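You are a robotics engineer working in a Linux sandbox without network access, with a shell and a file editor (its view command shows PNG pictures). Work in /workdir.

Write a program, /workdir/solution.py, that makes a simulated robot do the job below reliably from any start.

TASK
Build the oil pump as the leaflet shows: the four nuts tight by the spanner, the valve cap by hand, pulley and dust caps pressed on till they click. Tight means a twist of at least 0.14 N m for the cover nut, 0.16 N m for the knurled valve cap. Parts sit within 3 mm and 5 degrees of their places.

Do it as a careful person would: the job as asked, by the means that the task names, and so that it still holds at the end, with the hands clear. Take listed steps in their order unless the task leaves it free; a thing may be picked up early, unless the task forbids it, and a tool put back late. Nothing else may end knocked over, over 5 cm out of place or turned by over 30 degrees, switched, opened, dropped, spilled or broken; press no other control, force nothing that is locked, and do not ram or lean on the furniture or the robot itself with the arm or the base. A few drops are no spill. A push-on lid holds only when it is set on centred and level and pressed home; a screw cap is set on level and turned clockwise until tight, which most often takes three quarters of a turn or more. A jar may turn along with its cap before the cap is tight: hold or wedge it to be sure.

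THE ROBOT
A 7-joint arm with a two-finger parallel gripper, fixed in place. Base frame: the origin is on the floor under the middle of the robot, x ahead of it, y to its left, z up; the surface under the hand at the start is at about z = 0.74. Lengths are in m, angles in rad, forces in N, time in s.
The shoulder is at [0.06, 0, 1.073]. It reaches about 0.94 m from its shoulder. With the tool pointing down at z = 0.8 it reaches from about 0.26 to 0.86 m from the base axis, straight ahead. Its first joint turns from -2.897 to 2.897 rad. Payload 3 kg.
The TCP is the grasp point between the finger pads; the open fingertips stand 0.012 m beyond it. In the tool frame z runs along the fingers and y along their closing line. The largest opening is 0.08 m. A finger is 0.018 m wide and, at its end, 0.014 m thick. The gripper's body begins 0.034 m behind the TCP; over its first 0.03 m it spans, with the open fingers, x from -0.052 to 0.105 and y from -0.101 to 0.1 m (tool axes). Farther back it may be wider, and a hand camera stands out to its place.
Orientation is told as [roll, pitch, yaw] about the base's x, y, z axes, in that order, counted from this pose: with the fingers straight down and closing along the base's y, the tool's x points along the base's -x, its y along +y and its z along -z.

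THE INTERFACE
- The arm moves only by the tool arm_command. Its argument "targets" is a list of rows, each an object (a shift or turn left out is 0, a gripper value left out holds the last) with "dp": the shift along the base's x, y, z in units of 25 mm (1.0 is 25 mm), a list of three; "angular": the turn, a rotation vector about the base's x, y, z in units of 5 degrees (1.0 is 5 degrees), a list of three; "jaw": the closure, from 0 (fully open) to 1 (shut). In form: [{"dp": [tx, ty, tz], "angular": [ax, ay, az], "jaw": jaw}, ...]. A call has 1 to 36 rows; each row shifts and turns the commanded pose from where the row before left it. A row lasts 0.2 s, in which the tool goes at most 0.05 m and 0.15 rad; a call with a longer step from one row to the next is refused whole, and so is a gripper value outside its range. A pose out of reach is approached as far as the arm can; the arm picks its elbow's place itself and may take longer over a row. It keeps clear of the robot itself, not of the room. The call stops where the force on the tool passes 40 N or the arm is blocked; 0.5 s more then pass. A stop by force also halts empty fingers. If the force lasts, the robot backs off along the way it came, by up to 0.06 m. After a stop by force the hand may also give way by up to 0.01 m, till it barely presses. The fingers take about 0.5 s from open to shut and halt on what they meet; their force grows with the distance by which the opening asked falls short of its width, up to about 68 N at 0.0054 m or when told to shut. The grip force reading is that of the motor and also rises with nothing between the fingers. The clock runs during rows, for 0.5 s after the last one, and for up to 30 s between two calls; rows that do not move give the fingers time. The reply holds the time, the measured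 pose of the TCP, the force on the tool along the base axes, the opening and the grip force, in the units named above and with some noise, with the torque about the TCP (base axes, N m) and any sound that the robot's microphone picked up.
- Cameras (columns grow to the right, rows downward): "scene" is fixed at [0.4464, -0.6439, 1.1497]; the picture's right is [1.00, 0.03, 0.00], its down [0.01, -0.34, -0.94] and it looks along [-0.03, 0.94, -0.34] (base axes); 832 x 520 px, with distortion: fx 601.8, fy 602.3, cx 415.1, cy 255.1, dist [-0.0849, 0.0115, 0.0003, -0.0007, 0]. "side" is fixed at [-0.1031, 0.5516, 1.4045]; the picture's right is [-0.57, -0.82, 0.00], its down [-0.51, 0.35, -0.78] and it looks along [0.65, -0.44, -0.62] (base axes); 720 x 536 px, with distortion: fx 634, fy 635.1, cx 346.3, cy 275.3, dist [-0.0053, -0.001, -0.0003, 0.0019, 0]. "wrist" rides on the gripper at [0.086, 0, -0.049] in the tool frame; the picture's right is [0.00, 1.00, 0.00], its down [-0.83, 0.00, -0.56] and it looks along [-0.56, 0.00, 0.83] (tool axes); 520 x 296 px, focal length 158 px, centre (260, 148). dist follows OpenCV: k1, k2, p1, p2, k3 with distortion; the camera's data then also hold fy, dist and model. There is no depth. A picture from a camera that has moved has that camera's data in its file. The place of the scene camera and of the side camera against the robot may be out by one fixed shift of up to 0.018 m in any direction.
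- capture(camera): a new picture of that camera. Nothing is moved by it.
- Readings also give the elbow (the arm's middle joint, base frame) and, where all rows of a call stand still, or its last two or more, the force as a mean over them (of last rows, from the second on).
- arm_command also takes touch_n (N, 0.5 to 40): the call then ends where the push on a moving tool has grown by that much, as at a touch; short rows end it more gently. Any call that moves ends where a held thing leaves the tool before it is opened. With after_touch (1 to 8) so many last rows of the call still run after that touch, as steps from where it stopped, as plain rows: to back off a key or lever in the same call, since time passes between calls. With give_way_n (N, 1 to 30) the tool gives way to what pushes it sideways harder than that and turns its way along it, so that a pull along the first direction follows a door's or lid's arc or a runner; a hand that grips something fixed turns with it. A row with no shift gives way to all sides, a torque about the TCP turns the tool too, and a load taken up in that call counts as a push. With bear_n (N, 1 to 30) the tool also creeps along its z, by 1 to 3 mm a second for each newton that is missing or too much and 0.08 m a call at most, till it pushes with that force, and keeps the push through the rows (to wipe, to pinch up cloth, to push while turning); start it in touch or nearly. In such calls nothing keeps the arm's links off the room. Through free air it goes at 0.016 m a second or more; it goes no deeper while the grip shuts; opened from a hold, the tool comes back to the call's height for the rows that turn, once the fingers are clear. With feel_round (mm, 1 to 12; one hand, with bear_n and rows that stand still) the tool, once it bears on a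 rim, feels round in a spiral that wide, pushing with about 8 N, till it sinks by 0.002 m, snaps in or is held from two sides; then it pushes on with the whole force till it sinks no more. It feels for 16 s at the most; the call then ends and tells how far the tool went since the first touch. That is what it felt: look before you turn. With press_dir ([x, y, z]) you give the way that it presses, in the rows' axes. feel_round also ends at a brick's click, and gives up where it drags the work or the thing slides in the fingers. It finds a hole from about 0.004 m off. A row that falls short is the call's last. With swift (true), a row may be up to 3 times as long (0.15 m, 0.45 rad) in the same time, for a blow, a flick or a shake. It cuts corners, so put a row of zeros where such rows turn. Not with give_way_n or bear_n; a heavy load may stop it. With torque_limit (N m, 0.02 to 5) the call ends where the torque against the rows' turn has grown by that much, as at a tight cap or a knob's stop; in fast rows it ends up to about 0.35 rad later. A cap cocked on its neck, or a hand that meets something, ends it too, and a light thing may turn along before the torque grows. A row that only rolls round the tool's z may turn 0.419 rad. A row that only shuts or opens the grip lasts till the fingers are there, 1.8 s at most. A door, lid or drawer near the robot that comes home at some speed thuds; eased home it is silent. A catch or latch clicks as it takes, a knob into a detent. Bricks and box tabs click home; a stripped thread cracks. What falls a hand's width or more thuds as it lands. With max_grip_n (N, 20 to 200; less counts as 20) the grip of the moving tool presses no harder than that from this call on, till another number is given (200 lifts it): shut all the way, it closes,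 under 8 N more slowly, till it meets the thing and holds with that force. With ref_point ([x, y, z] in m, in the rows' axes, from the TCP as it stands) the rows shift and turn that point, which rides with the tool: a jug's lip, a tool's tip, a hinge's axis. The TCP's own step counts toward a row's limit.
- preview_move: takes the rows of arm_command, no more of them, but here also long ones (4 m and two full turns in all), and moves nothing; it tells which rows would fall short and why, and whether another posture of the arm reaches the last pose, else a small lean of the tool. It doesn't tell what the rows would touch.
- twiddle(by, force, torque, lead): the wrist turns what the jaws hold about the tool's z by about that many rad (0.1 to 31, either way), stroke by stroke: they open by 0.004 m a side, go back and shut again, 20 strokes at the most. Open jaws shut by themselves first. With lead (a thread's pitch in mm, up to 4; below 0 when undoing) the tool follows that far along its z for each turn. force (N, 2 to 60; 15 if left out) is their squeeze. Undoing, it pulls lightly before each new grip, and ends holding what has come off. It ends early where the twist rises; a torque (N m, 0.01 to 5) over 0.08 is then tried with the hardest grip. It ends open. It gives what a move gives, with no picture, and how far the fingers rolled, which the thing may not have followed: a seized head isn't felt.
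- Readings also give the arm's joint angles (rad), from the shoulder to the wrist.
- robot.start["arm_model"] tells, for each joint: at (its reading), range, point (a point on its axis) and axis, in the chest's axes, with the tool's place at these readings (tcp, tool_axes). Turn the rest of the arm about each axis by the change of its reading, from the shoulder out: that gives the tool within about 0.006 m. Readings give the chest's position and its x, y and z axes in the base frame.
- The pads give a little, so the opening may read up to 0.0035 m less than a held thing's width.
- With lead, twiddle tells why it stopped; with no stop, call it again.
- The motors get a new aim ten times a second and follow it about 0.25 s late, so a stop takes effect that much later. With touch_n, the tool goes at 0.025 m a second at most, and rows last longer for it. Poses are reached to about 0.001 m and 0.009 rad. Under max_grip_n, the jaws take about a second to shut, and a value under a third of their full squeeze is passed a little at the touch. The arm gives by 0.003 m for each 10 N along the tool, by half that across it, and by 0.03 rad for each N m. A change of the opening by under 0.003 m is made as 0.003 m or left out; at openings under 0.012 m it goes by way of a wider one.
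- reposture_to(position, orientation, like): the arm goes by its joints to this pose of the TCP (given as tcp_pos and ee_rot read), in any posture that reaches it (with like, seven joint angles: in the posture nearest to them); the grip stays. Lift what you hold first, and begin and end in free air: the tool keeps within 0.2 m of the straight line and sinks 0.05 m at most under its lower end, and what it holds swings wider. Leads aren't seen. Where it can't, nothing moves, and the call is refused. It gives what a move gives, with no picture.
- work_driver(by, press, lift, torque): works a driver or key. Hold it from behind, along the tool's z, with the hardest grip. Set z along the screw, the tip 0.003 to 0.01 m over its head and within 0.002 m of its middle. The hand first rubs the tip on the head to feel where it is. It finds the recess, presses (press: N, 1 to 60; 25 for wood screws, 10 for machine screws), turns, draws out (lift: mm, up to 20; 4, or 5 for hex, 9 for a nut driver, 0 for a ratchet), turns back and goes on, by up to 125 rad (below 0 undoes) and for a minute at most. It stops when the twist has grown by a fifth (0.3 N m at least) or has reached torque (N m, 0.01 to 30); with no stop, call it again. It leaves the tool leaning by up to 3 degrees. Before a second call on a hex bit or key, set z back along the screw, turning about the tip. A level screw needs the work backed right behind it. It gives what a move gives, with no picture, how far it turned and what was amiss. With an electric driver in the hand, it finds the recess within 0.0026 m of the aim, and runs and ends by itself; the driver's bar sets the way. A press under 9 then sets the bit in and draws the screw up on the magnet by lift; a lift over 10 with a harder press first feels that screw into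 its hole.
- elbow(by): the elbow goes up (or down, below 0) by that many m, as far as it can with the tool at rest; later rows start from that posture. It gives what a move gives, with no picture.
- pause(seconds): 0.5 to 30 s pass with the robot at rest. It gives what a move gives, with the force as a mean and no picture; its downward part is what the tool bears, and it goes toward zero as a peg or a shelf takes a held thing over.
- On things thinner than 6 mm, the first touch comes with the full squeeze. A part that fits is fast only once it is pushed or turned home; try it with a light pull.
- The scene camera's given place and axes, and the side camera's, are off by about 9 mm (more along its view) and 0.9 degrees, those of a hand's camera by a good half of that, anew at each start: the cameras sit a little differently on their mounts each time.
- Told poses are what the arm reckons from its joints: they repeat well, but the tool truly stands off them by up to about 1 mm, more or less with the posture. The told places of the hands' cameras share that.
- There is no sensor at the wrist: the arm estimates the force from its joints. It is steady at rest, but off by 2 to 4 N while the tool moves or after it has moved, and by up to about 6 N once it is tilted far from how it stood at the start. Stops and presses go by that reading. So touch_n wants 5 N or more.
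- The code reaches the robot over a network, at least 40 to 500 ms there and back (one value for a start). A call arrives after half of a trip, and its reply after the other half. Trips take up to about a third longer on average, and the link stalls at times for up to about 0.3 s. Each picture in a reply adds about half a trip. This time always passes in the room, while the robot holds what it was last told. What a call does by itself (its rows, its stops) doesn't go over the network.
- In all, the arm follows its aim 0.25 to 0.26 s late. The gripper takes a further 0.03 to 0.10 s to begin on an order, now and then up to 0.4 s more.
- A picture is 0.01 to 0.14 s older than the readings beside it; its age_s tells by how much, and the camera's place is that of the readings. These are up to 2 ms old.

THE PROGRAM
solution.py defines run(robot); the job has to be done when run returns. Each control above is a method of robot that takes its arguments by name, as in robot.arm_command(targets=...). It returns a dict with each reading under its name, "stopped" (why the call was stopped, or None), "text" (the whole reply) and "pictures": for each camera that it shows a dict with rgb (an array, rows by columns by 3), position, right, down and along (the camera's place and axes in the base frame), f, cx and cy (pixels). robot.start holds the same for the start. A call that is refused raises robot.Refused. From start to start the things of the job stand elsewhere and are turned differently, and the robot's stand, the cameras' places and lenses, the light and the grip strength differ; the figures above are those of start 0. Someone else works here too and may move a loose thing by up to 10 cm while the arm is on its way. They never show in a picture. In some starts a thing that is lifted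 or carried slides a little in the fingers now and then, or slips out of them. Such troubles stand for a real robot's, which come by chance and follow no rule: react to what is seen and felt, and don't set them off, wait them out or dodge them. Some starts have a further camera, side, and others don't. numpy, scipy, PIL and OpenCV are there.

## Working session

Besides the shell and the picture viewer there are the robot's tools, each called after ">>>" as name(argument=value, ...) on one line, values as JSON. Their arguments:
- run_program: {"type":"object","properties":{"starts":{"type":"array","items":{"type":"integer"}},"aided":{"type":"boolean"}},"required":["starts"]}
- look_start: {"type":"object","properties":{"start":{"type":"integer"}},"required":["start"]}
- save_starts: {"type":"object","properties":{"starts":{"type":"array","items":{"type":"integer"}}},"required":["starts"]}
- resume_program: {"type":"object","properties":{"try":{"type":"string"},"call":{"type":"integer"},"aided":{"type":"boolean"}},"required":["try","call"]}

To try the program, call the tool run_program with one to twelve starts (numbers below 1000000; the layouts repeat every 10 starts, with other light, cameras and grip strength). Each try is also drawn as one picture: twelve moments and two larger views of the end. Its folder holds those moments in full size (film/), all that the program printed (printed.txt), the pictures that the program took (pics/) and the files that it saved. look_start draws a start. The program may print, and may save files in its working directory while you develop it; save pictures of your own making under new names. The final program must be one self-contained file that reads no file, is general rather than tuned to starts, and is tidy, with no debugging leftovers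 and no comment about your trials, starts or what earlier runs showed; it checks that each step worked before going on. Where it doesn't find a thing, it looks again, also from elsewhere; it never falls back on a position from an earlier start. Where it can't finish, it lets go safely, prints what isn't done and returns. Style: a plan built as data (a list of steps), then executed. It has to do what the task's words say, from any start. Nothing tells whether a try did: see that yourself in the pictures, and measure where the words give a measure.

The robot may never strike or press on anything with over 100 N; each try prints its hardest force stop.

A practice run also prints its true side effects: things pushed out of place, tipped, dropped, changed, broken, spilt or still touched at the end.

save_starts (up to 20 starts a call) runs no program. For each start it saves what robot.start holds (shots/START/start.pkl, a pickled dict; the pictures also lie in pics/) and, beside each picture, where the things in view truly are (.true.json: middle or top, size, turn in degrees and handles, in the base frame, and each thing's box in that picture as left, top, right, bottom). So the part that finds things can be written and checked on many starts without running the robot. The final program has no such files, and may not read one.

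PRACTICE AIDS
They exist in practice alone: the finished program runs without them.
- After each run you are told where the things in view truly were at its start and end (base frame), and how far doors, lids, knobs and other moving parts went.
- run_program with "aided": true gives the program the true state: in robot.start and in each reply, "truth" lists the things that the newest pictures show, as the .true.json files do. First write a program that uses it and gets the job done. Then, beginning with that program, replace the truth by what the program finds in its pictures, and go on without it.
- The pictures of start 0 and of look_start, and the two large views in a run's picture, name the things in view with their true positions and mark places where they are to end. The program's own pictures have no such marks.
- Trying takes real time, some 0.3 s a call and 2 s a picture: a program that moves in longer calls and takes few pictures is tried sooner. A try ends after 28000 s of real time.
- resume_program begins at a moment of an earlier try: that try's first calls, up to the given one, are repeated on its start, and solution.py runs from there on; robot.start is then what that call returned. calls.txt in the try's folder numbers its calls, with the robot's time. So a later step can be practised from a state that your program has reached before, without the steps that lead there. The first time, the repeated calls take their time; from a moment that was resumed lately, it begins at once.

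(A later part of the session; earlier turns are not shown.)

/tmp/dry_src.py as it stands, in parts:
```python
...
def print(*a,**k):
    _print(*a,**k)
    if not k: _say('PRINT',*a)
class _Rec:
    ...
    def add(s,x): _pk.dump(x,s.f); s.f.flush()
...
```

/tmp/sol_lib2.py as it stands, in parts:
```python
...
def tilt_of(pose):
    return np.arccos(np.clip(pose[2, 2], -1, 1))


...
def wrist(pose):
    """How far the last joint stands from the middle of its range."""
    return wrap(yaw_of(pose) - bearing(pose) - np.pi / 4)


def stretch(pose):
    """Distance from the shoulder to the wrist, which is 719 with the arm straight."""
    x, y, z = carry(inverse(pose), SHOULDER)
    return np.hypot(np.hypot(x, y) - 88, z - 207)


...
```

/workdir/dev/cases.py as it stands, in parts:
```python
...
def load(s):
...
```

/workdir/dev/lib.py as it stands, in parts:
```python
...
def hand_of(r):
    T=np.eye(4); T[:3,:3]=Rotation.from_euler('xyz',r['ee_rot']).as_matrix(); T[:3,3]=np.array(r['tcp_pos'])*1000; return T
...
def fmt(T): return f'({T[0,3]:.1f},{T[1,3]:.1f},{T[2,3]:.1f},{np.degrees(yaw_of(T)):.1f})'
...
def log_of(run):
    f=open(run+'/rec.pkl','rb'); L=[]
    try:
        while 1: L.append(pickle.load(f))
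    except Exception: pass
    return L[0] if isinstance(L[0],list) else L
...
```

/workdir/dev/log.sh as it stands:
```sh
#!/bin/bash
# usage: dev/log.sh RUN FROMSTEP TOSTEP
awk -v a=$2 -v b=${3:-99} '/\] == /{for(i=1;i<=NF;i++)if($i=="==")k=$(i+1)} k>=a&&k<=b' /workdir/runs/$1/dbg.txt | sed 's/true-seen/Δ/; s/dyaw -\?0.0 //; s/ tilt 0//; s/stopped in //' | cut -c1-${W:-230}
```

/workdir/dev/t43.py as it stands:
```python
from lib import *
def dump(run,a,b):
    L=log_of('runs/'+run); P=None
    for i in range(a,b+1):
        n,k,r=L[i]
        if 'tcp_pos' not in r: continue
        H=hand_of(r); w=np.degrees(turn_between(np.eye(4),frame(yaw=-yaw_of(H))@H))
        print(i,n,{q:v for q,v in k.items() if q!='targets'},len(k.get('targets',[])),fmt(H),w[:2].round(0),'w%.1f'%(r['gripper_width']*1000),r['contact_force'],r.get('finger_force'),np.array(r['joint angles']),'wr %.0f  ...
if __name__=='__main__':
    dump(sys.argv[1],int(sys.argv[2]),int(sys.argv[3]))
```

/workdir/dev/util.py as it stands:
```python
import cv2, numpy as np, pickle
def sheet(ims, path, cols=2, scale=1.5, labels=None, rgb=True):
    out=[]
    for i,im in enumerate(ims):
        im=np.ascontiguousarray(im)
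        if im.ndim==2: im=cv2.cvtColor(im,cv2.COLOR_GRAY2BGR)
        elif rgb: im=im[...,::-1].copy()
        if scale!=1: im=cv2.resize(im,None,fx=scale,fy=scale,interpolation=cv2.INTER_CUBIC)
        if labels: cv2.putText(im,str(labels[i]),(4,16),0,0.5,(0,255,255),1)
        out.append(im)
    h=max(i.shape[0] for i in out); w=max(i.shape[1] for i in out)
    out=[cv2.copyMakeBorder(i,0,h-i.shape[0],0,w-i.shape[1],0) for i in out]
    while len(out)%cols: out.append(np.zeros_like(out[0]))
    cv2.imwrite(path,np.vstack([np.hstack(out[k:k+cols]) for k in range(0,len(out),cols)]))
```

```bash
cd /workdir && W=210 dev/log.sh 052_start510 5 5 | cut -d']' -f2- | head -48; python3 dev/t43.py 052_start510 499 506 | cut -c1-220
```

```text
 == 5 set in a dowel (42, 0) cpu 105 real 536
 visit dowel 1 (299.2,-123.8,4.0|0.0) 1.22 Δ [0.1, -0.1, 0.0]
 grasp (299.2,-123.8,43.0|105.0) -> (42.0,0.0,67.0|90.0)
 took (299.3,-123.8,4.0|0.0) 1.19 Δ [0.1, -0.1, 0.0] hand (298.9,-124.1,59.0|105.0) hold (-0.1,0.0,-38.5|-105.0) w6.8
 INJECTED drop of dowel row 9 of 21 None
 PRINT set in a dowel: the part has slipped out of the fingers
 candidates dowel [('(148.0,-44.8,3.5|-32.3|-0.0,89.3)', np.float64(0.7)), ('(184.6,-66.2,5.1|147.5|-0.0,92.6)', np.float64(0.67)), ('(186.5,-70.3,13.2|147.3|0.0,95.5)', np.float64(0.44))]
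 visit dowel 3 (183.1,-66.8,3.9|147.8|-0.0,90.0) 0.80 Δ [-0.1, -1.0, 0.1] tilt 90
 searched (145.0,-49.7,38.1|-9.2) missing [] last ('dowel', '(183.1,-66.8,3.9|147.8|-0.0,90.0)', np.float64(0.8)) cpu 121
 visit dowel 3 (183.0,-66.7,3.9|147.8|-0.0,90.0) 0.74 Δ [-0.2, -1.1, 0.1] tilt 90
 grasp None
 took (183.0,-66.7,4.0|147.9|-0.0,90.7) 0.76 Δ [-0.2, -1.1, 0.3] tilt 90 hand (162.5,-54.3,29.5|150.1|-0.1,-4.2) hold (-24.2,0.9,-7.9|-2.4|-0.3,95.0) w6.1
 hold seen [8.9, -0.5, -5.1] [-0.0, -2.6, -0.3] 0.66 TRUE in hand [0.5, 0.2, 0.5] tilt 90 w6.1 
 put down (168.2,-59.2,5.2|-107.2|-0.2,90.8) hand (161.7,-81.9,29.9|-104.9|-0.0,-4.0)
 visit dowel 3 (155.0,-98.1,3.9|72.7|0.0,90.0) 0.69 Δ [-0.7, 0.9, 0.1] tilt 90
 grasp None
    stop:   ['out of reach, approached as far as the arm can'] z33.1 [-2.1, 1.3, -0.7] w14.1
    stop:   ['out of reach, approached as far as the arm can'] z29.1 [0.7, 1.9, -2.5] w14.1
    stop:   ['out of reach, approached as far as the arm can'] z29.6 [0.0, 0.8, -2.9] w14.1
    stop:   ['out of reach, approached as far as the arm can'] z29.8 [-1.3, 0.5, -2.2] w14.1
    stop:   ['out of reach, approached as far as the arm can'] z26.9 [-1.6, 0.1, -2.8] w14.1
 took (165.8,-58.0,3.0|75.5|-0.0,-89.5) 0.66 Δ [-0.4, 0.2, 0.8] tilt 90 hand (155.7,-92.6,26.9|75.6|-0.0,-18.6) hold (-24.2,0.9,-7.9|-2.4|-0.3,95.0) w14.1
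 PRINT set in a dowel: the fingers met something on their way to the dowel
 visit dowel 3 (154.5,-98.1,3.9|72.0|0.0,90.0) 0.68 Δ [-0.6, 0.6, 0.1] tilt 90
 grasp None
    stop:   ['out of reach, approached as far as the arm can'] z21.7 [-0.6, 1.5, -2.0] w14.1
 took (166.0,-58.2,2.7|74.9|0.1,-88.4) 0.68 Δ [-0.3, 0.3, 0.8] tilt 90 hand (156.4,-92.8,21.7|74.7|0.1,-18.1) hold (-24.2,0.9,-7.9|-2.4|-0.3,95.0) w14.1
 PRINT set in a dowel: the fingers met something on their way to the dowel
 visit dowel 3 (154.8,-98.2,3.9|73.1|0.0,90.0) 0.75 Δ [-0.7, -0.4, 0.1] tilt 90
 grasp None
    stop:   ['out of reach, approached as far as the arm can'] z33.4 [-1.4, -0.8, -2.2] w14.1
    stop:   ['out of reach, approached as far as the arm can'] z30.2 [-0.8, -1.2, -2.5] w14.1
    stop:   ['out of reach, approached as far as the arm can'] z31.2 [-0.7, 0.0, -3.4] w14.1
    stop:   ['out of reach, approached as far as the arm can'] z32.3 [-1.2, 0.1, -3.0] w14.1
    stop:   ['out of reach, approached as far as the arm can'] z28.8 [-0.4, 1.2, -4.4] w14.1
 took (166.7,-58.3,3.2|74.4|-0.0,-89.6) 0.66 Δ [-0.3, -0.3, 0.7] tilt 90 hand (156.8,-92.1,28.8|74.3|-0.1,-19.1) hold (-24.2,0.9,-7.9|-2.4|-0.3,95.0) w14.1
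 PRINT set in a dowel: the fingers met something on their way to the dowel
 visit dowel 3 (156.0,-98.3,3.9|74.8|0.0,90.0) 0.71 Δ [-0.8, 0.1, 0.1] tilt 90
 grasp None
 took (156.1,-98.3,4.0|75.1|0.0,91.1) 0.77 Δ [-0.8, 0.2, 0.4] tilt 90 hand (162.1,-75.3,29.7|70.1|0.1,-4.1) hold (-23.9,-2.0,-7.3|5.2|0.7,95.0) w6.5
 hold seen [4.9, -0.1, 0.5] [-0.0, 8.0, -0.2] 0.76 TRUE in hand [-0.8, -0.5, 0.8] tilt 90 w6.5 
 put down (162.0,-124.2,5.2|90.1|0.3,90.9) hand (162.3,-100.8,29.6|85.2|0.1,-3.9)
 visit dowel 3 (160.6,-123.7,3.9|84.8|-0.0,90.0) 0.78 Δ [-0.9, -0.9, 0.1] tilt 90
 grasp None
 took (164.3,-82.4,3.4|85.4|0.0,-89.0) 0.72 Δ [-0.4, -0.7, 0.2] tilt 90 hand (161.9,-119.3,30.9|85.3|0.1,-18.9) hold (30.6,0.0,-23.1|0.0|0.0,-70.0) w6.5
 hold seen [2.1, 0.0, -4.2] [-0.0, 8.3, -0.0] 1.12 TRUE in hand [0.5, -0.9, 0.2] tilt 8 w6.5 
    stop: row 5: touch   z43.8 [-3.6, 1.9, -2.1] w6.5
 put down (162.3,-100.6,0.0|104.9) hand (159.9,-93.7,69.4|105.0|0.1,63.3)
499 arm_command {} 1 (475.7,-22.0,794.0,-2.9) [0. 0.] w14.1 [-0.3, 0.6, -2.0] 0.0 [-0.35  0.27  0.24  2.65 -0.27  0.24  0.2 ] wr -45 st 336  []
500 arm_command {} 10 (392.5,-12.2,781.1,-17.2) [ -0. -20.] w14.1 [-0.8, 0.3, -0.8] 0.1 [ 0.72  0.46 -0.72  3.   -0.31 -0.56  0.69] wr -60 st 221  []
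502 arm_command {} 2 (392.1,-11.8,773.1,-15.7) [ -0. -20.] w14.1 [-2.1, 1.3, -0.7] 0.1 [ 0.37  0.42 -0.31  3.    0.01 -0.58  0.37] wr -59 st 225  [('out of reach, approached as far as the arm can', 'row 1 (row 1: joint 4
503 arm_command {} 3 (392.4,-12.2,769.1,-14.8) [ -0. -19.] w14.1 [0.7, 1.9, -2.5] 0.1 [ 0.29  0.43 -0.24  2.99  0.03 -0.58  0.32] wr -58 st 228  [('out of reach, approached as far as the arm can', 'row 2 (row 2: joint 6 
504 arm_command {} 3 (392.0,-12.9,769.6,-14.4) [ -0. -19.] w14.1 [0.0, 0.8, -2.9] 0.0 [ 0.28  0.42 -0.24  2.99  0.01 -0.58  0.31] wr -57 st 228  [('out of reach, approached as far as the arm can', 'row 2 (row 2: joint 6 
505 arm_command {} 3 (392.3,-11.4,769.8,-14.4) [ -0. -19.] w14.1 [-1.3, 0.5, -2.2] 0.1 [ 0.28  0.42 -0.24  2.99  0.02 -0.58  0.32] wr -57 st 228  [('out of reach, approached as far as the arm can', 'row 2 (row 2: joint 6
506 arm_command {'touch_n': 7} 5 (392.2,-11.4,766.9,-14.4) [ -0. -19.] w14.1 [-1.6, 0.1, -2.8] 0.0 [ 0.28  0.43 -0.24  2.98  0.01 -0.57  0.32] wr -57 st 230  [('out of reach, approached as far as the arm can', 'row 2 (ro
```

```bash
cd /workdir && cat > dev/t50.py <<'EOF'
from lib import *
import re
R=[]
for d in sorted(glob.glob('runs/052_*')+glob.glob('runs/051_*')):
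    for i,(n,k,r) in enumerate(log_of(d)):
        if n=='arm_command' and 'tcp_pos' in r:
            o=next((r[q] for q in r if q.startswith('out of')),'')
            R.append((d[5:],i,hand_of(r),np.array(r['joint angles']),o))
pickle.dump(R,open('dev/reach.pkl','wb'))
from collections import Counter
C=Counter(); seen=set()
for d,i,H,q,o in R:
    if o:
        js=tuple(sorted(set(re.findall(r'joint \d',o)))) or o[:60]; C[js]+=1
        if (d,i-1) not in seen and (d,i-2) not in seen and (d,i-3) not in seen and (d,i-4) not in seen: print(d,i,fmt(H),'tilt%.0f st%.0f wr%.0f'%(np.degrees(tilt_of(H)),stretch(H),np.degrees(wrist(H))),q,js)
        seen.add((d,i))
print(C)
print(pickle.load(open(glob.glob('shots/*/start.pkl')[0],'rb'))['arm_model'])
EOF
python3 dev/t50.py | cut -c1-900
```

```text
052_start510 502 (392.1,-11.8,773.1,-15.7) tilt20 st225 wr-59 [ 0.37  0.42 -0.31  3.    0.01 -0.58  0.37] ('joint 4',)
052_start510 532 (392.0,-12.1,761.7,-15.3) tilt18 st233 wr-58 [ 0.27  0.45 -0.23  2.97  0.01 -0.57  0.34] ('joint 6',)
052_start510 556 (392.6,-12.1,773.4,-16.2) tilt20 st226 wr-59 [ 0.33  0.41 -0.27  3.    0.04 -0.57  0.35] ('joint 4',)
052_start510 801 (324.5,126.3,809.0,72.6) tilt0 st213 wr2 [ 2.03 -0.02 -1.65  3.03 -0.18  0.11 -0.71] ('joint 4',)
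052_start510 947 (345.7,138.6,874.1,104.7) tilt40 st233 wr34 [-0.96  0.63  0.95  2.42 -2.85 -0.57  0.99] ('joint 5',)
052_start510 1942 (329.6,185.0,782.4,27.6) tilt19 st215 wr-52 [ 0.86  0.36 -0.21  3.03 -0.01 -0.57  0.2 ] ('joint 4',)
052_start510 1980 (335.1,180.2,828.6,136.4) tilt45 st253 wr58 [ 1.77  0.71 -0.59  2.4   2.48 -0.57 -3.64] ('joint 6',)
052_start510 2572 (303.9,116.7,869.9,13.4) tilt0 st182 wr-57 [ 2.71  0.77 -1.89  3.04  1.15  0.8  -0.52] row 3 (row 3: the arm would meet the robot's body; short by 
052_start510 2717 (307.4,64.1,807.6,113.1) tilt53 st225 wr54 [ 1.68  0.89 -0.62  2.46  2.75 -0.57 -3.62] ('joint 6',)
052_start510 2748 (305.4,62.3,780.4,14.4) tilt24 st165 wr-45 [ 1.    0.15 -0.64  2.92  2.86  0.34 -2.72] row 14 (row 14: the arm would meet the robot's body; short b
052_start512 737 (572.8,580.4,850.6,90.5) tilt9 st719 wr-3 [ 0.74  1.34  0.43  0.47 -0.45  1.53 -0.64] row 7 (row 7: the arm is stretched; short by 0.002 m and 0.0
052_start512 935 (712.8,308.8,957.2,88.5) tilt43 st719 wr18 [ 0.77  1.25 -0.54  0.49 -0.14  1.85 -1.08] row 6 (row 6: the arm is stretched; short by 0.007 m and 0.1
052_start516 1938 (520.4,632.4,903.6,111.3) tilt12 st719 wr12 [ 0.88  1.28  0.39  0.45 -0.54  1.57 -0.88] row 13 (row 13: the arm is stretched; short by 0.002 m and 0
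052_start516 2878 (542.8,586.3,858.8,115.5) tilt27 st719 wr20 [ 1.04  1.3  -0.17  0.52 -0.24  1.57 -1.01] row 13 (row 13: the arm is stretched; short by 0.003 m and 0
052_start517 2402 (187.0,763.3,1082.2,45.5) tilt0 st719 wr-80 [ 1.24  1.04  0.59  0.49 -0.5   1.68  0.71] row 5 (row 5: the arm is stretched; short by 0.004 m and 0.0
Counter({'row 1 (row 1: the arm is stretched; short by 0.013 m and 0.0': 56, 'row 1 (row 1: the arm is stretched; short by 0.01 m and 0.0 ': 22, 'row 1 (row 1: the arm is stretched; short by 0.012 m and 0.0': 17, 'row 1 (row 1: the arm is stretched; short by 0.014 m and 0.0': 15, 'row 1 (row 1: the arm is stretched; short by 0.015 m and 0.0': 11, 'row 1 (row 1: the arm is stretched; short by 0.008 m and 0.0': 11, ('joint 4',): 10, ('joint 6',): 10, 'row 1 (row 1: the arm is stretched; short by 0.039 m and 0.0': 9, 'row 1 (row 1: the arm is stretched; short by 0.007 m and 0.0': 9, "row 1 (row 1: the arm would meet the robot's body; short by ": 5, 'row 1 (row 1: the arm is stretched; short by 0.011 m and 0.0': 5, 'row 1 (row 1: the arm is stretched; short by 0.034 m and 0.0': 5, 'row 1 (row 1: the arm is stretched; short by 0.023 m and 0.0': 4, 'row 1 (row 1: the arm is stretched; short by
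{'at': [1.07093, -0.53547, 0.01553, 2.73144, 0.00977, 0.94597, 1.07861], 'range': [[-2.86234, 2.86234], [-1.72788, 1.72788], [-2.86234, 2.86234], [0.10472, 3.03687], [-2.86234, 2.86234], [-0.57596, 3.12414], [-3.64774, 2.07694]], 'point': [[0.06, 0.0, 0.0], [0.06, 0.0, 0.0], [-0.0173, -0.1415, 0.2718], [0.0156, -0.0786, 0.3139], [0.1849, 0.2387, 0.156], [0.1849, 0.2387, 0.156], [0.2264, 0.3162, 0.049]], 'axis': [[0.0, 0.0, 1.0], [-0.8777, 0.4793, 0.0], [-0.2445, -0.4478, 0.8601], [-0.884, 0.4675, -0.0079], [0.3832, 0.7146, -0.5853], [-0.8813, 0.4726, 0.0], [-0.0002, -0.0004, -1.0]], 'slides': [False, False, False, False, False, False, False], 'tcp': [0.2264, 0.3162, -0.051], 'tool_axes': [[-1.0, 0.0, 0.0002], [0.0, 1.0, -0.0004], [-0.0002, -0.0004, -1.0]]}
```

```bash
cd /workdir && python3 dev/t43.py 052_start517 2398 2412 | cut -c1-200;  python3 dev/t43.py 052_start512 735 739 | cut -c1-200; python3 dev/t43.py 052_start512 933 937 | cut -c1-200; grep -n -B8 -A3 "^\[2402 " runs/052_start517/dbg.txt | cut -c1-250
```

```text
2398 arm_command {} 3 (291.8,537.0,1081.6,71.0) [ 0. -0.] w2.1 [1.6, 1.4, -1.0] 0.1 [ 0.41  0.14  0.79  1.91 -0.11  1.13  0.  ] wr -41 st 541  []
2400 arm_command {} 3 (256.8,569.8,1081.7,71.0) [ 0. -0.] w2.1 [0.2, -1.3, -2.4] 0.0 [ 0.49  0.22  0.81  1.84 -0.17  1.16  0.12] wr -45 st 558  []
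2402 arm_command {} 12 (187.0,763.3,1082.2,45.5) [-0. -0.] w2.1 [0.4, 0.7, -2.7] 0.1 [ 1.24  1.04  0.59  0.49 -0.5   1.68  0.71] wr -80 st 719  [('out of reach, approached as far as the arm can', 'row
2403 arm_command {} 1 (186.3,763.4,1081.6,45.6) [-0. -0.] w2.1 [1.2, 0.3, -2.4] 0.1 [ 1.23  1.03  0.59  0.52 -0.5   1.67  0.72] wr -80 st 719  [('out of reach, approached as far as the arm can', 'row 
2404 arm_command {} 1 (180.5,729.0,1081.1,45.5) [0. 0.] w2.1 [1.3, 0.4, -1.5] 0.1 [ 0.97  0.78  0.74  1.07 -0.5   1.46  0.82] wr -80 st 686  []
2405 reposture_to {'position': [0.1805609809604997, 0.7289085737549125, 1.0814499999999998], 'orientation': [-0.0007991592149097504, -0.0008008405596779955, 0.7953983197742576], 'like': [np.float64(1.
2406 arm_command {} 2 (180.8,728.6,1106.0,45.7) [-0. -0.] w2.1 [-0.9, 1.7, -3.0] 0.1 [ 1.39  0.66  0.03  1.01 -0.02  1.46  0.62] wr -80 st 693  []
2407 arm_command {} 9 (184.4,756.1,1105.6,45.2) [0. 0.] w2.1 [-0.6, 0.3, -0.1] 0.0 [ 1.4   0.96  0.04  0.49 -0.03  1.69  0.62] wr -80 st 719  [('out of reach, approached as far as the arm can', 'row 1
2408 arm_command {} 1 (184.3,755.9,1105.7,45.2) [0. 0.] w2.1 [-0.5, 0.3, -0.1] 0.0 [ 1.4   0.96  0.04  0.49 -0.03  1.69  0.62] wr -80 st 719  [('out of reach, approached as far as the arm can', 'row 1
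2409 arm_command {} 1 (178.0,722.4,1104.2,45.2) [ 0. -0.] w2.1 [0.9, 1.7, 0.1] 0.0 [ 1.38  0.63  0.04  1.08 -0.02  1.44  0.63] wr -81 st 686  []
2410 reposture_to {'position': [0.1782256669734095, 0.7220233874089907, 1.1047451948027052], 'orientation': [0.0020000000000000573, 0.0014000000000000679, 0.7890000000000001], 'like': [np.float64(1.40
2411 arm_command {} 2 (178.2,721.6,1129.3,45.2) [ 0. -0.] w2.1 [1.5, 0.0, -2.7] 0.0 [ 1.38  0.64  0.04  1.   -0.03  1.5   0.63] wr -80 st 694  []
2412 arm_command {} 10 (182.4,747.7,1129.0,45.2) [ 0. -0.] w2.1 [-0.2, 1.8, -0.6] 0.0 [ 1.4   0.95  0.04  0.45 -0.03  1.74  0.62] wr -80 st 719  [('out of reach, approached as far as the arm can', 'ro
736 arm_command {} 1 (580.2,573.6,851.6,47.8) [0. 0.] w0.0 [0.8, -0.9, 0.5] 51.7 [ 0.57  1.06  0.44  1.06 -0.43  1.11  0.17] wr -45 st 687  []
737 arm_command {} 21 (572.8,580.4,850.6,90.5) [4. 8.] w70.3 [1.4, -0.7, -0.8] 0.2 [ 0.74  1.34  0.43  0.47 -0.45  1.53 -0.64] wr -3 st 719  [('out of reach, approached as far as the arm can', 'row 7 
738 arm_command {} 1 (572.1,580.3,850.8,90.4) [4. 8.] w70.3 [0.6, 0.5, -0.5] 0.1 [ 0.74  1.31  0.38  0.52 -0.4   1.5  -0.64] wr -3 st 719  [('out of reach, approached as far as the arm can', 'row 1 (r
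739 arm_command {} 3 (546.8,549.2,960.0,90.5) [4. 8.] w70.3 [1.6, -1.6, -1.3] 0.1 [ 0.59  0.87  0.44  1.07 -0.36  1.42 -0.58] wr -3 st 686  []
933 arm_command {} 3 (694.2,298.8,958.5,120.2) [ 0. 65.] w18.0 [1.5, -2.3, -4.6] 0.0 [ 1.11  0.83 -0.59  1.47 -0.74  1.24 -1.08] wr 50 st 624  []
934 reposture_to {'position': [0.6940841797507499, 0.29892682620036476, 0.959178602080848], 'orientation': [0.0018630963543093682, 1.1329023163382006, 2.0963149988861343], 'like': [np.float64(0.440532
935 arm_command {} 20 (712.8,308.8,957.2,88.5) [ 0. 43.] w18.0 [-0.5, -1.3, -2.0] 0.2 [ 0.77  1.25 -0.54  0.49 -0.14  1.85 -1.08] wr 18 st 719  [('out of reach, approached as far as the arm can', 'row
936 arm_command {} 1 (713.2,308.3,957.9,88.5) [ 0. 43.] w18.0 [-0.6, -1.5, -1.7] 0.0 [ 0.77  1.25 -0.54  0.49 -0.15  1.85 -1.08] wr 18 st 719  [('out of reach, approached as far as the arm can', 'row 
937 arm_command {} 1 (682.1,293.9,960.0,88.4) [ 0. 43.] w18.0 [0.2, -1.6, -2.9] 0.1 [ 1.    0.98 -0.68  1.08 -0.1   1.6  -1.06] wr 18 st 686  []
382-[2309 t4750] PRINT the spanner has left its place
383-[2327 t4775] candidates spanner []
384-[2327 t4775] searched (-67.7,182.9,21.3|-5.9|-65.3,-9.3) missing [('spanner', [])] last ('short gear', '(-55.6,-55.3,57.1|3.3|-4.5,68.3)', np.float64(0.43)) cpu 2822
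385-[2389 t4888] visit dowel 3 (27.5,-35.5,25.9|-156.5|-0.0,90.0) 0.41 true-seen [0.3, 1.4, 2.1] dyaw -0.0 tilt 90
386-[2395 t4900] visit short gear 3 (-15.7,-53.6,53.8|169.2|-10.1,54.4) 0.36 true-seen [-104.5, -159.0, -789.9] dyaw -8.3 tilt 90
387-[2395 t4900] candidates spanner [('(-50.0,-64.3,138.9|-125.7|-27.5,-44.5)', np.float64(0.49))]
388-[2401 t4938] visit spanner 3 (-48.1,-64.4,139.0|-120.5|-15.7,-42.7) 0.04 
389-[2401 t4938] searched () missing [('spanner', [])] last ('short gear', '(-15.7,-53.6,53.8|169.2|-10.1,54.4)', np.float64(0.36)) cpu 2966
390:[2402 t4941]    stop:   ['out of reach, approached as far as the arm can'] z342.2 [0.4, 0.7, -2.7] w2.1
391:[2402 t4941] PRINT tighten a nut: the arm was stopped on its way: out of reach, approached as far as the arm can
392-[2403 t4942]    stop:   ['out of reach, approached as far as the arm can'] z341.6 [1.2, 0.3, -2.4] w2.1
393-[2407 t4950]    stop:   ['out of reach, approached as far as the arm can'] z365.6 [-0.6, 0.3, -0.1] w2.1
394-[2407 t4950] PRINT tighten a nut: the arm was stopped on its way: out of reach, approached as far as the arm can
```

```bash
cd /workdir && cat > dev/l.sh <<'EOF'
#!/bin/bash
# usage: l.sh RUN FROMCALL TOCALL
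awk -v a=$2 -v b=$3 '{n=substr($1,2)+0} $1~/^\[/&&n>=a&&n<=b' /workdir/runs/$1/dbg.txt | sed 's/ t[0-9]*\]/]/; s/true-seen/Δ/; s/dyaw -\?0.0 //; s/ tilt 0//; s/stopped in //; s/np.float64//g; s/ cpu .*//; s/-0\.0\b/0/g; s/\b0\.0\b/0/g; s/the force on the tool passed its limit at/F/; s/(the readings.*stop)//; s/PRINT [^:]*:/!/; s/; the commanded.*//' | grep -v "grasp None" | cut -c1-${W:-200}
EOF
chmod +x dev/l.sh; dev/l.sh 052_start511 395 430; python3 dev/t43.py 052_start511 423 426 | cut -c1-170; echo; dev/l.sh 052_start512 355 366;  python3 dev/t43.py 052_start512 364 366 | cut -c1-170
```

```text
[404] candidates dowel [('(127.9,-186.6,3.8|73.0|0,90.5)', (0.73)), ('(139.8,-146.8,3.5|-107.0|0,90.6)', (0.6)), ('(132.3,-188.5,9.9|81.9|0.1,96.9)', (0.57))]
[410] visit dowel 3 (129.7,-187.2,3.9|75.7|0,90.0) 0.69 Δ [1.7, 0.1, 0.1] tilt 90
[410] searched (138.4,-149.8,0|75.3) missing [] last ('dowel', '(129.7,-187.2,3.9|75.7|0,90.0)', (0.69))
[416] visit dowel 3 (129.1,-186.9,3.9|73.8|0,90.0) 0.67 Δ [1.7, 0.3, 0.1] tilt 90
[424] took (128.1,-186.3,2.0|74.4|0,88.6) 0.72 Δ [0.4, -0.1, 1.4] tilt 90 hand (138.1,-152.2,30.3|-105.6|-0.2,-18.8) hold (30.7,0,-23.0|-180.0|0,70.0) w6.2
[425]    stop: row 19: F 40 N    z60.3 [0.4, 0.6, 0.5] w6.2
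[425] put down (254.6,-28.8,14.0|143.9) hand (131.4,-156.9,60.3|-135.0|-0.2,63.8)
[425] ! the arm was stopped on its way: row 19: F 40 N 
[426]    stop: row 7: F 40 N    z60.2 [1.0, 0.7, 1.9] w6.2
[426] put down (254.6,-28.8,14.0|143.9) hand (131.0,-157.1,60.2|-135.3|-0.7,63.9)
[426] ! the arm was stopped on its way: row 7: F 40 N 
[427]    stop: row 3: the held thing left the tool   z79.9 [0.9, 0.1, 0.2] w0.0
[427] put down (254.6,-28.8,14.0|143.9) hand (130.8,-156.7,79.9|-135.1|-0.3,63.4)
[427] ! the part has slipped out of the fingers
423 arm_command {'max_grip_n': 60.0} 2 (415.7,-125.3,754.3,119.4) [ -0. -19.] w6.2 [-0.1, 0.3, -0.7] 59.2 [-1.58  0.76  0.95  2.52 -0.85  0.66 -1.96] wr 94 st 358  []
424 arm_command {} 1 (415.4,-124.8,770.3,119.4) [ -0. -19.] w6.2 [-0.2, -0.8, -2.8] 58.7 [-1.63  0.73  1.01  2.54 -0.81  0.68 -1.98] wr 94 st 354  []
425 arm_command {} 19 (416.8,-116.7,800.3,90.0) [-0. 64.] w6.2 [0.4, 0.6, 0.5] 59.1 [-0.69  0.53  0.74  2.58 -1.58  1.46 -0.16] wr 63 st 318 stopped in row 19: the force 
426 arm_command {} 7 (416.9,-116.3,800.2,89.7) [-1. 64.] w6.2 [1.0, 0.7, 1.9] 59.4 [-0.68  0.53  0.73  2.58 -1.57  1.46 -0.15] wr 63 st 318 stopped in row 7: the force on

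[358] visit dowel 3 (-30.9,-144.3,3.9|94.1|0,90.0) 0.63 Δ [-0.5, 1.6, 0.1] tilt 90
[365] took (-34.5,-103.0,3.4|95.2|0,-91.4) 0.52 Δ [0, 1.4, 1.1] tilt 90 hand (-30.9,-140.5,29.8|95.1|0,-21.2) hold (30.6,0,-24.1|0|0,-70.0) w5.8
[366]    stop: row 16: F 40 N    z54.8 [0.8, 1.3, -4.2] w6.1
[366] put down (137.7,87.6,0|29.8) hand (-34.1,-142.3,54.8|118.5|-0.2,59.3)
[366] ! the arm was stopped on its way: row 16: F 40 N 
364 arm_command {'max_grip_n': 60.0} 2 (394.7,275.0,754.8,5.0) [  0. -21.] w5.8 [0.7, -0.2, 3.9] 63.7 [ 1.62  0.79 -0.97  2.56 -1.03 -0.42  1.86] wr -79 st 325  []
365 arm_command {} 1 (394.4,274.9,769.8,5.1) [ -0. -21.] w5.8 [1.1, -0.4, 0.0] 63.3 [ 1.6   0.68 -0.96  2.59 -1.02 -0.35  1.79] wr -79 st 318  []
366 arm_command {} 18 (392.6,278.1,794.8,28.4) [-0. 59.] w6.1 [0.8, 1.3, -4.2] 65.8 [ 0.18  0.85  0.51  1.77 -0.16  1.64  0.33] wr -56 st 572 stopped in row 16: the force
```

```bash
cd /workdir && for s in 512 513 517; do echo "-- $s"; n=$(grep "INJECTED drop of short" runs/052_start$s/dbg.txt | head -1 | cut -c2- | cut -d' ' -f1); dev/l.sh 052_start$s $((n-1)) $((n+75)) | head -16; done
```

```text
-- 512
[988]    stop:  thud, thud  z134.6 [-0.2, -0.4, 0.8] w0.0
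[988] INJECTED drop of short gear row 9 of 18 None
[988] ! the part has slipped out of the fingers
[1007] candidates short gear []
[1007] searched (15.5,-36.0,87.5|3.8|-0.2,0.2) missing [('short gear', [([-1046.0, -866.0, -723.0], 90)])] last ('nut', '(137.7,87.6,0|29.8)', (0.83))
[1063] candidates short gear []
[1063] searched () missing [('short gear', [([-1046.0, -866.0, -723.0], 90)])] last ('nut', '(137.7,87.6,0|29.8)', (0.83))
-- 513
[659]    stop:  thud  z135.2 [-0.6, 0.2, -1.4] w0.0
[659] INJECTED drop of short gear row 9 of 19 None
[659] ! the part has slipped out of the fingers
[678] candidates short gear []
[678] candidates piston [('(-3.2,8.0,59.0|0)', (0.35)), ('(-26.1,6.8,59.0|0)', (0.31)), ('(-12.0,-11.1,74.1|0.1)', (0.16))]
[684] visit piston 3 (-13.3,10.9,64.9|-7.5|0,90.0) 0.38 Δ [-367.6, 97.2, -798.9] tilt 90
[690] visit piston 3 (-26.3,4.5,59.0|90.1) 0.47 Δ [-362.3, 76.3, -801.0] tilt 90
[696] visit piston 3 (-17.4,-7.5,76.3|-18.5|11.8,50.3) 0.24 Δ [-346.9, 90.5, -815.3] tilt 90
[696] searched (28.5,-52.3,87.9|1.0) missing [('short gear', [([263.0, -397.0, -678.0], 90)]), ('piston', [([-102.0, -358.0, -734.0], 90)])] last ('spring', '(267.8,188.4,0|90.1)', (1.1))
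-- 517
[709]    stop:  thud  z135.2 [1.2, 1.0, -2.1] w0.0
[709] INJECTED drop of short gear row 4 of 14 None
[709] ! the part has slipped out of the fingers
[710]    stop:  thud  z159.8 [1.2, 1.0, -1.5] w0.0
[728] candidates short gear []
[728] searched (56.4,-49.6,88.2|39.1) missing [('short gear', [([4.0, -240.0, -723.0], 90)])] last ('dowel', '(27.5,-37.0,17.1|-157.1|-0.9,71.2)', (0.54))
[784] candidates short gear [('(-40.2,-59.1,121.5|-54.9|-7.5,89.2)', (0.23))]
```

```bash
cd /workdir && dev/l.sh 052_start515 1186 1197|tail -7; python3 dev/t43.py 052_start515 1194 1194 | cut -c1-150; dev/l.sh 052_start515 2060 2095 | tail -9; python3 dev/t43.py 052_start515 2095 2095 | cut -c1-150; echo; dev/l.sh 052_start514 925 940|tail -4;  dev/l.sh 052_start514 1335 1348|tail -8;  python3 dev/t43.py 052_start514 1345 1345 | cut -c1-150; echo; dev/l.sh 052_start516 2600 2612|tail -4; python3 dev/t43.py 052_start516 2611 2611 | cut -c1-150; grep "passed its\|blocked" runs/052_start510/dbg.txt | grep -v PRINT| cut -c1-30,65-75,140-200
```

```text
[1192] visit spanner 3 (0.2,83.7,-0.4|166.1|4.3,0.6) 1.03 
[1194]    stop: row 6: F 52 N    z74.5 [-0.4, 1.6, 0.2] w22.0
[1195]    stop: row 3: F 48 N    z80.6 [0.7, -0.5, 1.5] w22.0
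[1196]    stop: row 3: F 51 N    z80.1 [0.7, 0.3, -0.1] w22.0
[1197]    stop: row 3: F 48 N    z80.8 [-1.6, 2.1, 0.7] w22.0
1194 arm_command {} 6 (300.5,656.5,814.5,118.7) [-0. -5.] w22.0 [-0.4, 1.6, 0.2] 0.1 [ 1.05  0.78  0.18  1.64 -0.1   0.68 -0.82] wr 4 st 601 stopped i
[2067] candidates dust cap [('(-11.7,133.8,9.6|123.8|0,92.5)', (0.75)), ('(-18.3,143.9,0.2|-61.0|4.4,20.6)', (0.84)), ('(-5.2,140.1,17.5|-155.4|-0.2,92.5)', (0.36))]
[2073] visit dust cap 3 (-12.0,134.2,8.9|123.8|0,90.0) 0.80 
[2073] searched (48.8,-1.2,111.5|-22.2) missing [] last ('dust cap', '(-12.0,134.2,8.9|123.8|0,90.0)', (0.8))
[2087] visit dust cap 3 (-11.8,134.2,8.9|124.8|0,90.0) 0.77 
[2094] took (-11.9,133.9,9.5|124.1|0.1,91.2) 0.73  hand (-17.4,141.5,34.1|-56.0|0.1,-11.2) hold (6.9,0,-9.8|-180.0|0,80.0) w17.0
[2095]    stop: row 20: the arm was blocked (forearm on something outside)   z69.1 [-1.7, -0.2, 1.4] w17.0
[2095] put down (352.1,29.0,24.0|95.6) hand (56.9,146.4,69.1|-135.4|-1.1,53.4)
[2095] ! the arm was stopped on its way: row 20: the arm was blocked (forearm on something outside)
2095 arm_command {} 21 (385.3,649.1,809.1,179.5) [-1. 53.] w17.0 [-1.7, -0.2, 1.4] 30.8 [ 1.96  1.18 -0.9   1.64 -0.27  0.47 -1.36] wr 71 st 598 stopp

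[933] visit gasket 1 (-21.4,-112.3,0|0.6) 1.00 Δ [0.1, -0.5, 0] dyaw 0.4
[937]    stop: row 7: touch   z13.9 [-0.4, -1.6, -0.1] w1.9
[938]    stop: row 12: F 40 N    z13.8 [0, -2.5, -1.0] w1.9
[939] dragged to (-51.4,-112.3,0|0.6) hand (-49.2,-146.2,33.9|164.8|-0.3,-0.2)
[1343] visit nut 3 (23.0,-78.7,7.1|-152.5|0,90.0) 0.44 Δ [0.2, 0.4, -1.1] dyaw 28.5 tilt 90
[1345]    stop: row 13: F 40 N    z32.7 [-5.7, -1.0, 2.8] w21.9
[1346]    stop: row 3: F 40 N    z37.6 [-4.6, 0.4, 2.6] w21.9
[1347]    stop: row 4: F 40 N    z42.2 [-4.4, 0.8, 2.4] w21.9
1345 arm_command {} 14 (226.1,480.7,772.7,112.0) [-33.  38.] w21.9 [-5.7, -1.0, 2.8] 0.0 [ 1.61  0.65 -0.15  2.05 -0.85  1.04  0.2 ] wr -4 st 491 stop

[2600] lowered True (-15.2,0,80.4|75.1) [-0.5  1.2 -1.5]
[2606] seated True (-15.0,0,79.0|75.1) 1.01 Δ [-0.4, 0.4, 1.0] tilt 174
[2606] == 25 press the seal home (-15, 0)
[2611]    stop: row 10: F 40 N    z99.7 [-0.1, 1.3, -0.8] w16.5
2611 arm_command {'touch_n': 6} 10 (372.1,525.4,839.7,60.0) [-0.  0.] w16.5 [-0.1, 1.3, -0.8] 0.0 [ 0.67  0.56  0.37  1.98 -0.32  0.67  0.2 ] wr -44 s
[647 t994]    stop: stopped ined its limi0.8, -1.4] w14.4
[650 t1002]    stop: stopped issed its li, 2.1, -3.5] w6.1
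[651 t1004]    stop: stopped ised its lim 2.6, -9.4] w6.1
[948 t1495]    stop: the force2 N (the re
[949 t1498]    stop: stopped issed its li, 3.5, -1.9] w17.9
[1064 t1705]    stop: stopped ssed its li -1.6, -1.7] w68.4
[1402 t2271]    stop: stopped ssed its li, 1.2, -3.6] w9.1
[2720 t4576]    stop: the forc40 N (the r
```

```bash
cd /workdir && python3 dev/t43.py 052_start515 1191 1199 | cut -c1-100; dev/l.sh 052_start515 1198 1200; python3 - <<'EOF'
import sys; sys.path.insert(0,'dev')
from lib import *
L=log_of('runs/052_start515')
for i in (1193,1194): 
    n,k,r=L[i]; print(i,n,k.get('targets') and np.sum([t['dp'] for t in k['targets']],0)*25)
EOF
for s in 510 512 513 514 515 516; do W=110 dev/log.sh 052_start$s 25 25 | tail -n +2; done
```

```text
1191 arm_command {} 3 (323.6,713.5,926.1,69.7) [-0. -0.] w22.0 [0.2, -0.4, -0.1] 0.0 [ 1.2   0.84  0
1193 arm_command {} 12 (300.7,654.1,808.6,115.5) [22.  5.] w22.0 [1.1, -0.3, 0.7] 0.0 [ 1.02  1.05  
1194 arm_command {} 6 (300.5,656.5,814.5,118.7) [-0. -5.] w22.0 [-0.4, 1.6, 0.2] 0.1 [ 1.05  0.78  0
1195 arm_command {} 4 (302.6,655.5,820.6,118.8) [-5. -7.] w22.0 [0.7, -0.5, 1.5] 0.1 [ 1.05  0.74  0
1196 arm_command {} 3 (300.7,655.0,820.1,119.3) [-5. -7.] w22.0 [0.7, 0.3, -0.1] 0.1 [ 1.04  0.74  0
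1197 arm_command {} 3 (300.2,655.7,820.8,119.1) [-5. -7.] w22.0 [-1.6, 2.1, 0.7] 0.1 [ 1.03  0.74  0
1198 arm_command {'touch_n': 7} 18 (301.5,655.3,822.6,119.3) [-6. -7.] w22.0 [0.4, 0.3, 1.0] 0.0 [ 1
1199 arm_command {} 2 (301.2,655.6,847.8,119.2) [-7. -7.] w22.0 [-1.0, -0.1, -0.1] 0.0 [ 1.04  0.68 
[1198]    stop: row 3: touch   z82.6 [0.4, 0.3, 1.0] w22.0
[1198] took (0,84.3,-0.7|166.1|-1.1,0.9) 1.08  hand (-6.7,91.5,82.6|164.3|-6.4,-7.4) hold (-2.7,0,-13.9|0|0,12.0) w22.0
[1198] ! the fingers met something on their way to the spanner
1193 arm_command [ -22.76  -59.53 -116.87]
1194 arm_command [ -2.9   -7.18 -22.6 ]
[3461 t6590]    stop: row 10: touch   z99.7 [0.5, -2.6, 1.1] w15.0
[2690 t4484]    stop: row 10: touch   z103.4 [0.0, 0.9, 0.0] w16.1
[2527 t5382]    stop: row 10: touch   z99.8 [-2.0, -2.1, 0.7] w16.2
[2611 t4663]    stop: row 10: the force on the tool passed its limit at 40 N (the readings are from after the 
```

```bash
cd /workdir && for x in "511 long" "512 spanner" "512 pulley" "510 spanner" "516 piston"; do set -- $x; echo "-- $x"; grep -B3 "did not close well on the $2" runs/052_start$1/dbg.txt | grep "took" | head -3 | sed 's/ t[0-9]*\]/]/; s/true-seen/Δ/; s/-0\.0\b/0/g; s/\b0\.0\b/0/g; s/hold ([^)]*)//' | cut -c1-200; done; for s in 510 512; do n=$(grep "INJECTED drop of valve" runs/052_start$s/dbg.txt | head -1 | cut -c2- | cut -d' ' -f1); dev/l.sh 052_start$s $n $((n+135)) | grep "visit valve\|took\|put down\|!" | sed 's/hold ([^)]*)//' | head -12; done
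```

```text
-- 511 long
[920] took (15.3,-157.7,20.2|128.0|-10.0,92.8) 0.50 Δ [-0.3, 0.7, -3.9] dyaw -8.0 tilt 105 hand (-38.8,-107.4,24.7|-49.1|21.7,-22.4)  w18.0
[944] took (14.8,-158.0,21.4|142.0|16.3,95.6) 0.53 Δ [-0.1, 1.3, -2.7] dyaw 8.0 tilt 105 hand (-35.2,-107.6,21.8|-49.7|16.9,-26.3)  w17.6
[973] took (14.1,-158.6,19.2|132.3|4.0,93.7) 0.60 Δ [-0.3, 0.1, -2.6] dyaw 12.7 tilt 105 hand (-30.5,-106.9,22.1|127.0|-13.4,33.2)  w17.8
-- 512 spanner
[1995] took (79.2,-76.8,37.0|34.7|-48.8,58.8) 0.13  hand (31.4,-74.2,87.6|-118.1|6.9,-15.7)  w43.9
[2016] took (72.2,-77.0,41.2|39.8|-46.0,64.2) 0.40  hand (29.3,-74.8,96.8|66.7|3.5,17.2)  w50.3
[2037] took (67.6,-76.8,35.3|40.5|-45.7,65.0) 0.34  hand (42.7,-73.7,66.1|67.6|0.5,25.4)  w41.8
-- 512 pulley
[3702] took (83.7,-61.8,67.9|-99.2|0,90.9) 0.23  hand (80.0,-81.6,69.6|87.8|-17.2,-49.6)  w51.9
[3734] took (81.2,-60.8,68.8|-91.0|-1.1,94.3) 0.32  hand (80.7,-75.1,71.3|89.8|-0.3,-34.4)  w52.4
[3778] took (80.0,-76.5,65.3|90.0|0.1,85.5) 0.25  hand (79.7,-67.2,71.6|-90.3|-0.1,-5.7)  w52.4
-- 510 spanner
[1340] took (29.2,-90.7,38.9|-95.4|31.6,27.6) 0.46  hand (22.2,-95.3,48.5|-95.4|31.7,27.2)  w23.6
[1372] took (29.6,-99.8,38.3|-93.6|31.6,27.6) 0.56  hand (21.4,-105.2,52.0|-94.0|31.8,27.8)  w23.2
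[1403] took (29.8,-100.7,40.0|-88.9|36.2,25.3) 0.33  hand (22.3,-110.6,47.7|-92.3|35.4,17.0)  w23.2
-- 516 piston
[1880] took (10.8,196.4,10.0|109.0|1.1,40.7) 0.39 Δ [1.0, 2.1, -10.1] dyaw 0 tilt 90 hand (10.3,197.0,28.5|106.4|-1.6,-9.5)  w18.1
[1964] took (12.2,199.5,7.0|96.5|-2.4,43.0) 0.44 Δ [-1.9, 0.1, -6.8] dyaw 0 tilt 90 hand (11.6,204.1,25.8|101.1|1.5,-6.7)  w18.1
[2084] ! the part has slipped out of the fingers
[2109] visit valve cap 3 (189.5,14.9,17.0|88.8|-2.0,180.0) 1.17 
[2123] visit valve cap 3 (189.7,15.0,17.0|88.8|-2.0,180.0) 1.17 
[2132] took (189.7,15.0,17.0|-100.0|177.9,15.6) 0.90  hand (190.1,14.5,34.2|-170.0|-0.4,-21.2)  w25.5
[2137] put down (82.6,-154.5,18.3|-54.6|-104.5,19.2) hand (82.1,-155.6,53.8|-155.1|-0.4,53.7)
[2143] visit valve cap 3 (97.0,-148.0,13.8|-173.2|-0.9,114.6) 0.45 
[2152] visit valve cap 3 (88.9,-144.6,0.7|-115.1|-3.0,24.9) 0.63 
[2156] took (89.9,-147.1,-1.0|-116.4|3.8,16.7) 0.65  hand (92.0,-141.7,31.0|-118.1|4.1,-43.1)  w32.3
[2156] ! the fingers met something on their way to the valve cap
[2171] visit valve cap 3 (94.3,-148.7,13.3|-160.5|0,90.0) 0.75 
[2178] took (94.0,-149.0,13.8|-156.7|0.1,91.7) 0.84  hand (82.9,-153.8,34.1|23.6|0,-21.8)  w25.5
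[2183] put down (115.1,-149.9,0|-135.0) hand (115.9,-149.5,46.3|45.0|0,54.5)
[2819] ! the part has slipped out of the fingers
[2856] visit valve cap 3 (149.0,5.2,17.0|90.1|0.1,180.0) 0.85 
[2870] visit valve cap 3 (149.1,5.3,17.0|90.1|0.1,180.0) 0.84 
[2878] took (149.0,5.4,16.9|-142.6|-160.8,-79.4) 1.13  hand (151.2,5.5,36.4|-179.9|0.2,-19.2)  w25.6
[2883] put down (85.9,-182.1,17.8|-30.1|-104.2,-0.4) hand (84.3,-185.3,52.7|-119.8|0.1,56.0)
[2890] visit valve cap 3 (90.9,-169.4,8.0|-166.9|1.0,21.1) 0.25 
[2932] visit valve cap 3 (77.9,-162.2,13.3|-120.9|0,90.0) 0.92 
```

```bash
cd /workdir && dev/l.sh 052_start510 2184 2215 | head -12| sed 's/hold ([^)]*)//' | cut -c1-150; dev/l.sh 052_start512 2933 2975 | head -9| sed 's/hold ([^)]*)//' | cut -c1-150; cat dev/t44.py; python3 - <<'EOF'
import sys; sys.path.insert(0,'dev')
from lib import *
for r,a,b in(('052_start510',2100,2205),('052_start512',2925,2965)):
    L=log_of('runs/'+r); print([i for i in range(a,b) if L[i][0]=='capture'])
EOF
```

```text
[2187] visit valve cap 1 (114.4,-150.3,0|-135.0) 1.03 
[2187] grasp (114.4,-150.3,15.0|135.0) -> (81.7,0,65.5|-165.0)
[2194] took (113.2,-151.9,0|-135.0) 0.83  hand (113.4,-151.9,30.8|134.9|0.2,0)  w25.5
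[2196] hold seen [1.1, -0.1, 0.5] [0, 2.2, 0] 0.64  w25.5 
[2199]    stop: row 7: touch   z73.9 [-0.9, -0.5, 0.8] w25.5
[2207]    stop: row 6: touch   z74.0 [0.5, 0.7, 0.7] w25.5
[2214]    stop: row 7: touch   z73.8 [-0.1, 1.0, -1.7] w25.5
[2938] visit pulley 3 (-3.5,-51.3,71.2|118.5|-26.1,139.8) 0.20 
[2944] visit pulley 3 (10.6,-51.0,50.9|58.4|0,90.0) 0.17 
[2944] searched (90.9,-169.4,8.0|-166.9|1.0,21.1) missing [('pulley', [])] last ('valve cap', '(77.9,-162.2,13.3|-120.9|0,90.0)', (0.92))
from lib import *
def pics(run,calls,crop=None):
    L=log_of('runs/'+run); out=[]
    for c in calls:
        while 'png' not in L[c][2]: c-=1
        im=cv2.imdecode(L[c][2]['png'],1)
        if crop: im=cv2.resize(im[crop[1]:crop[3],crop[0]:crop[2]],None,fx=crop[4],fy=crop[4],interpolation=cv2.INTER_CUBIC)
        out.append(im)
    return out
if __name__=='__main__':
    ims=[]
    for a in sys.argv[1:]:
        run,cs=a.split(':'); ims+=pics(run,[int(c) for c in cs.split(',')],(130,20,390,240,2))
    save(ims,3)
[2101, 2103, 2105, 2107, 2109, 2111, 2113, 2115, 2117, 2119, 2121, 2123, 2126, 2134, 2139, 2141, 2143, 2146, 2148, 2150, 2152, 2159, 2161, 2163, 2165, 2167, 2169, 2171, 2174, 2180, 2187, 2190, 2196]
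[2926, 2928, 2930, 2932, 2934, 2936, 2938, 2940, 2942, 2944, 2946, 2948, 2950, 2952, 2954, 2956, 2958, 2960, 2962, 2964]
```

```bash
cd /workdir && sed -i 's/(130,20,390,240,2)/(160,20,360,200,2)/' dev/t44.py && python3 dev/t44.py 052_start510:2109,2167,2171,2180,2187,2196
```

```text
(no output)
```

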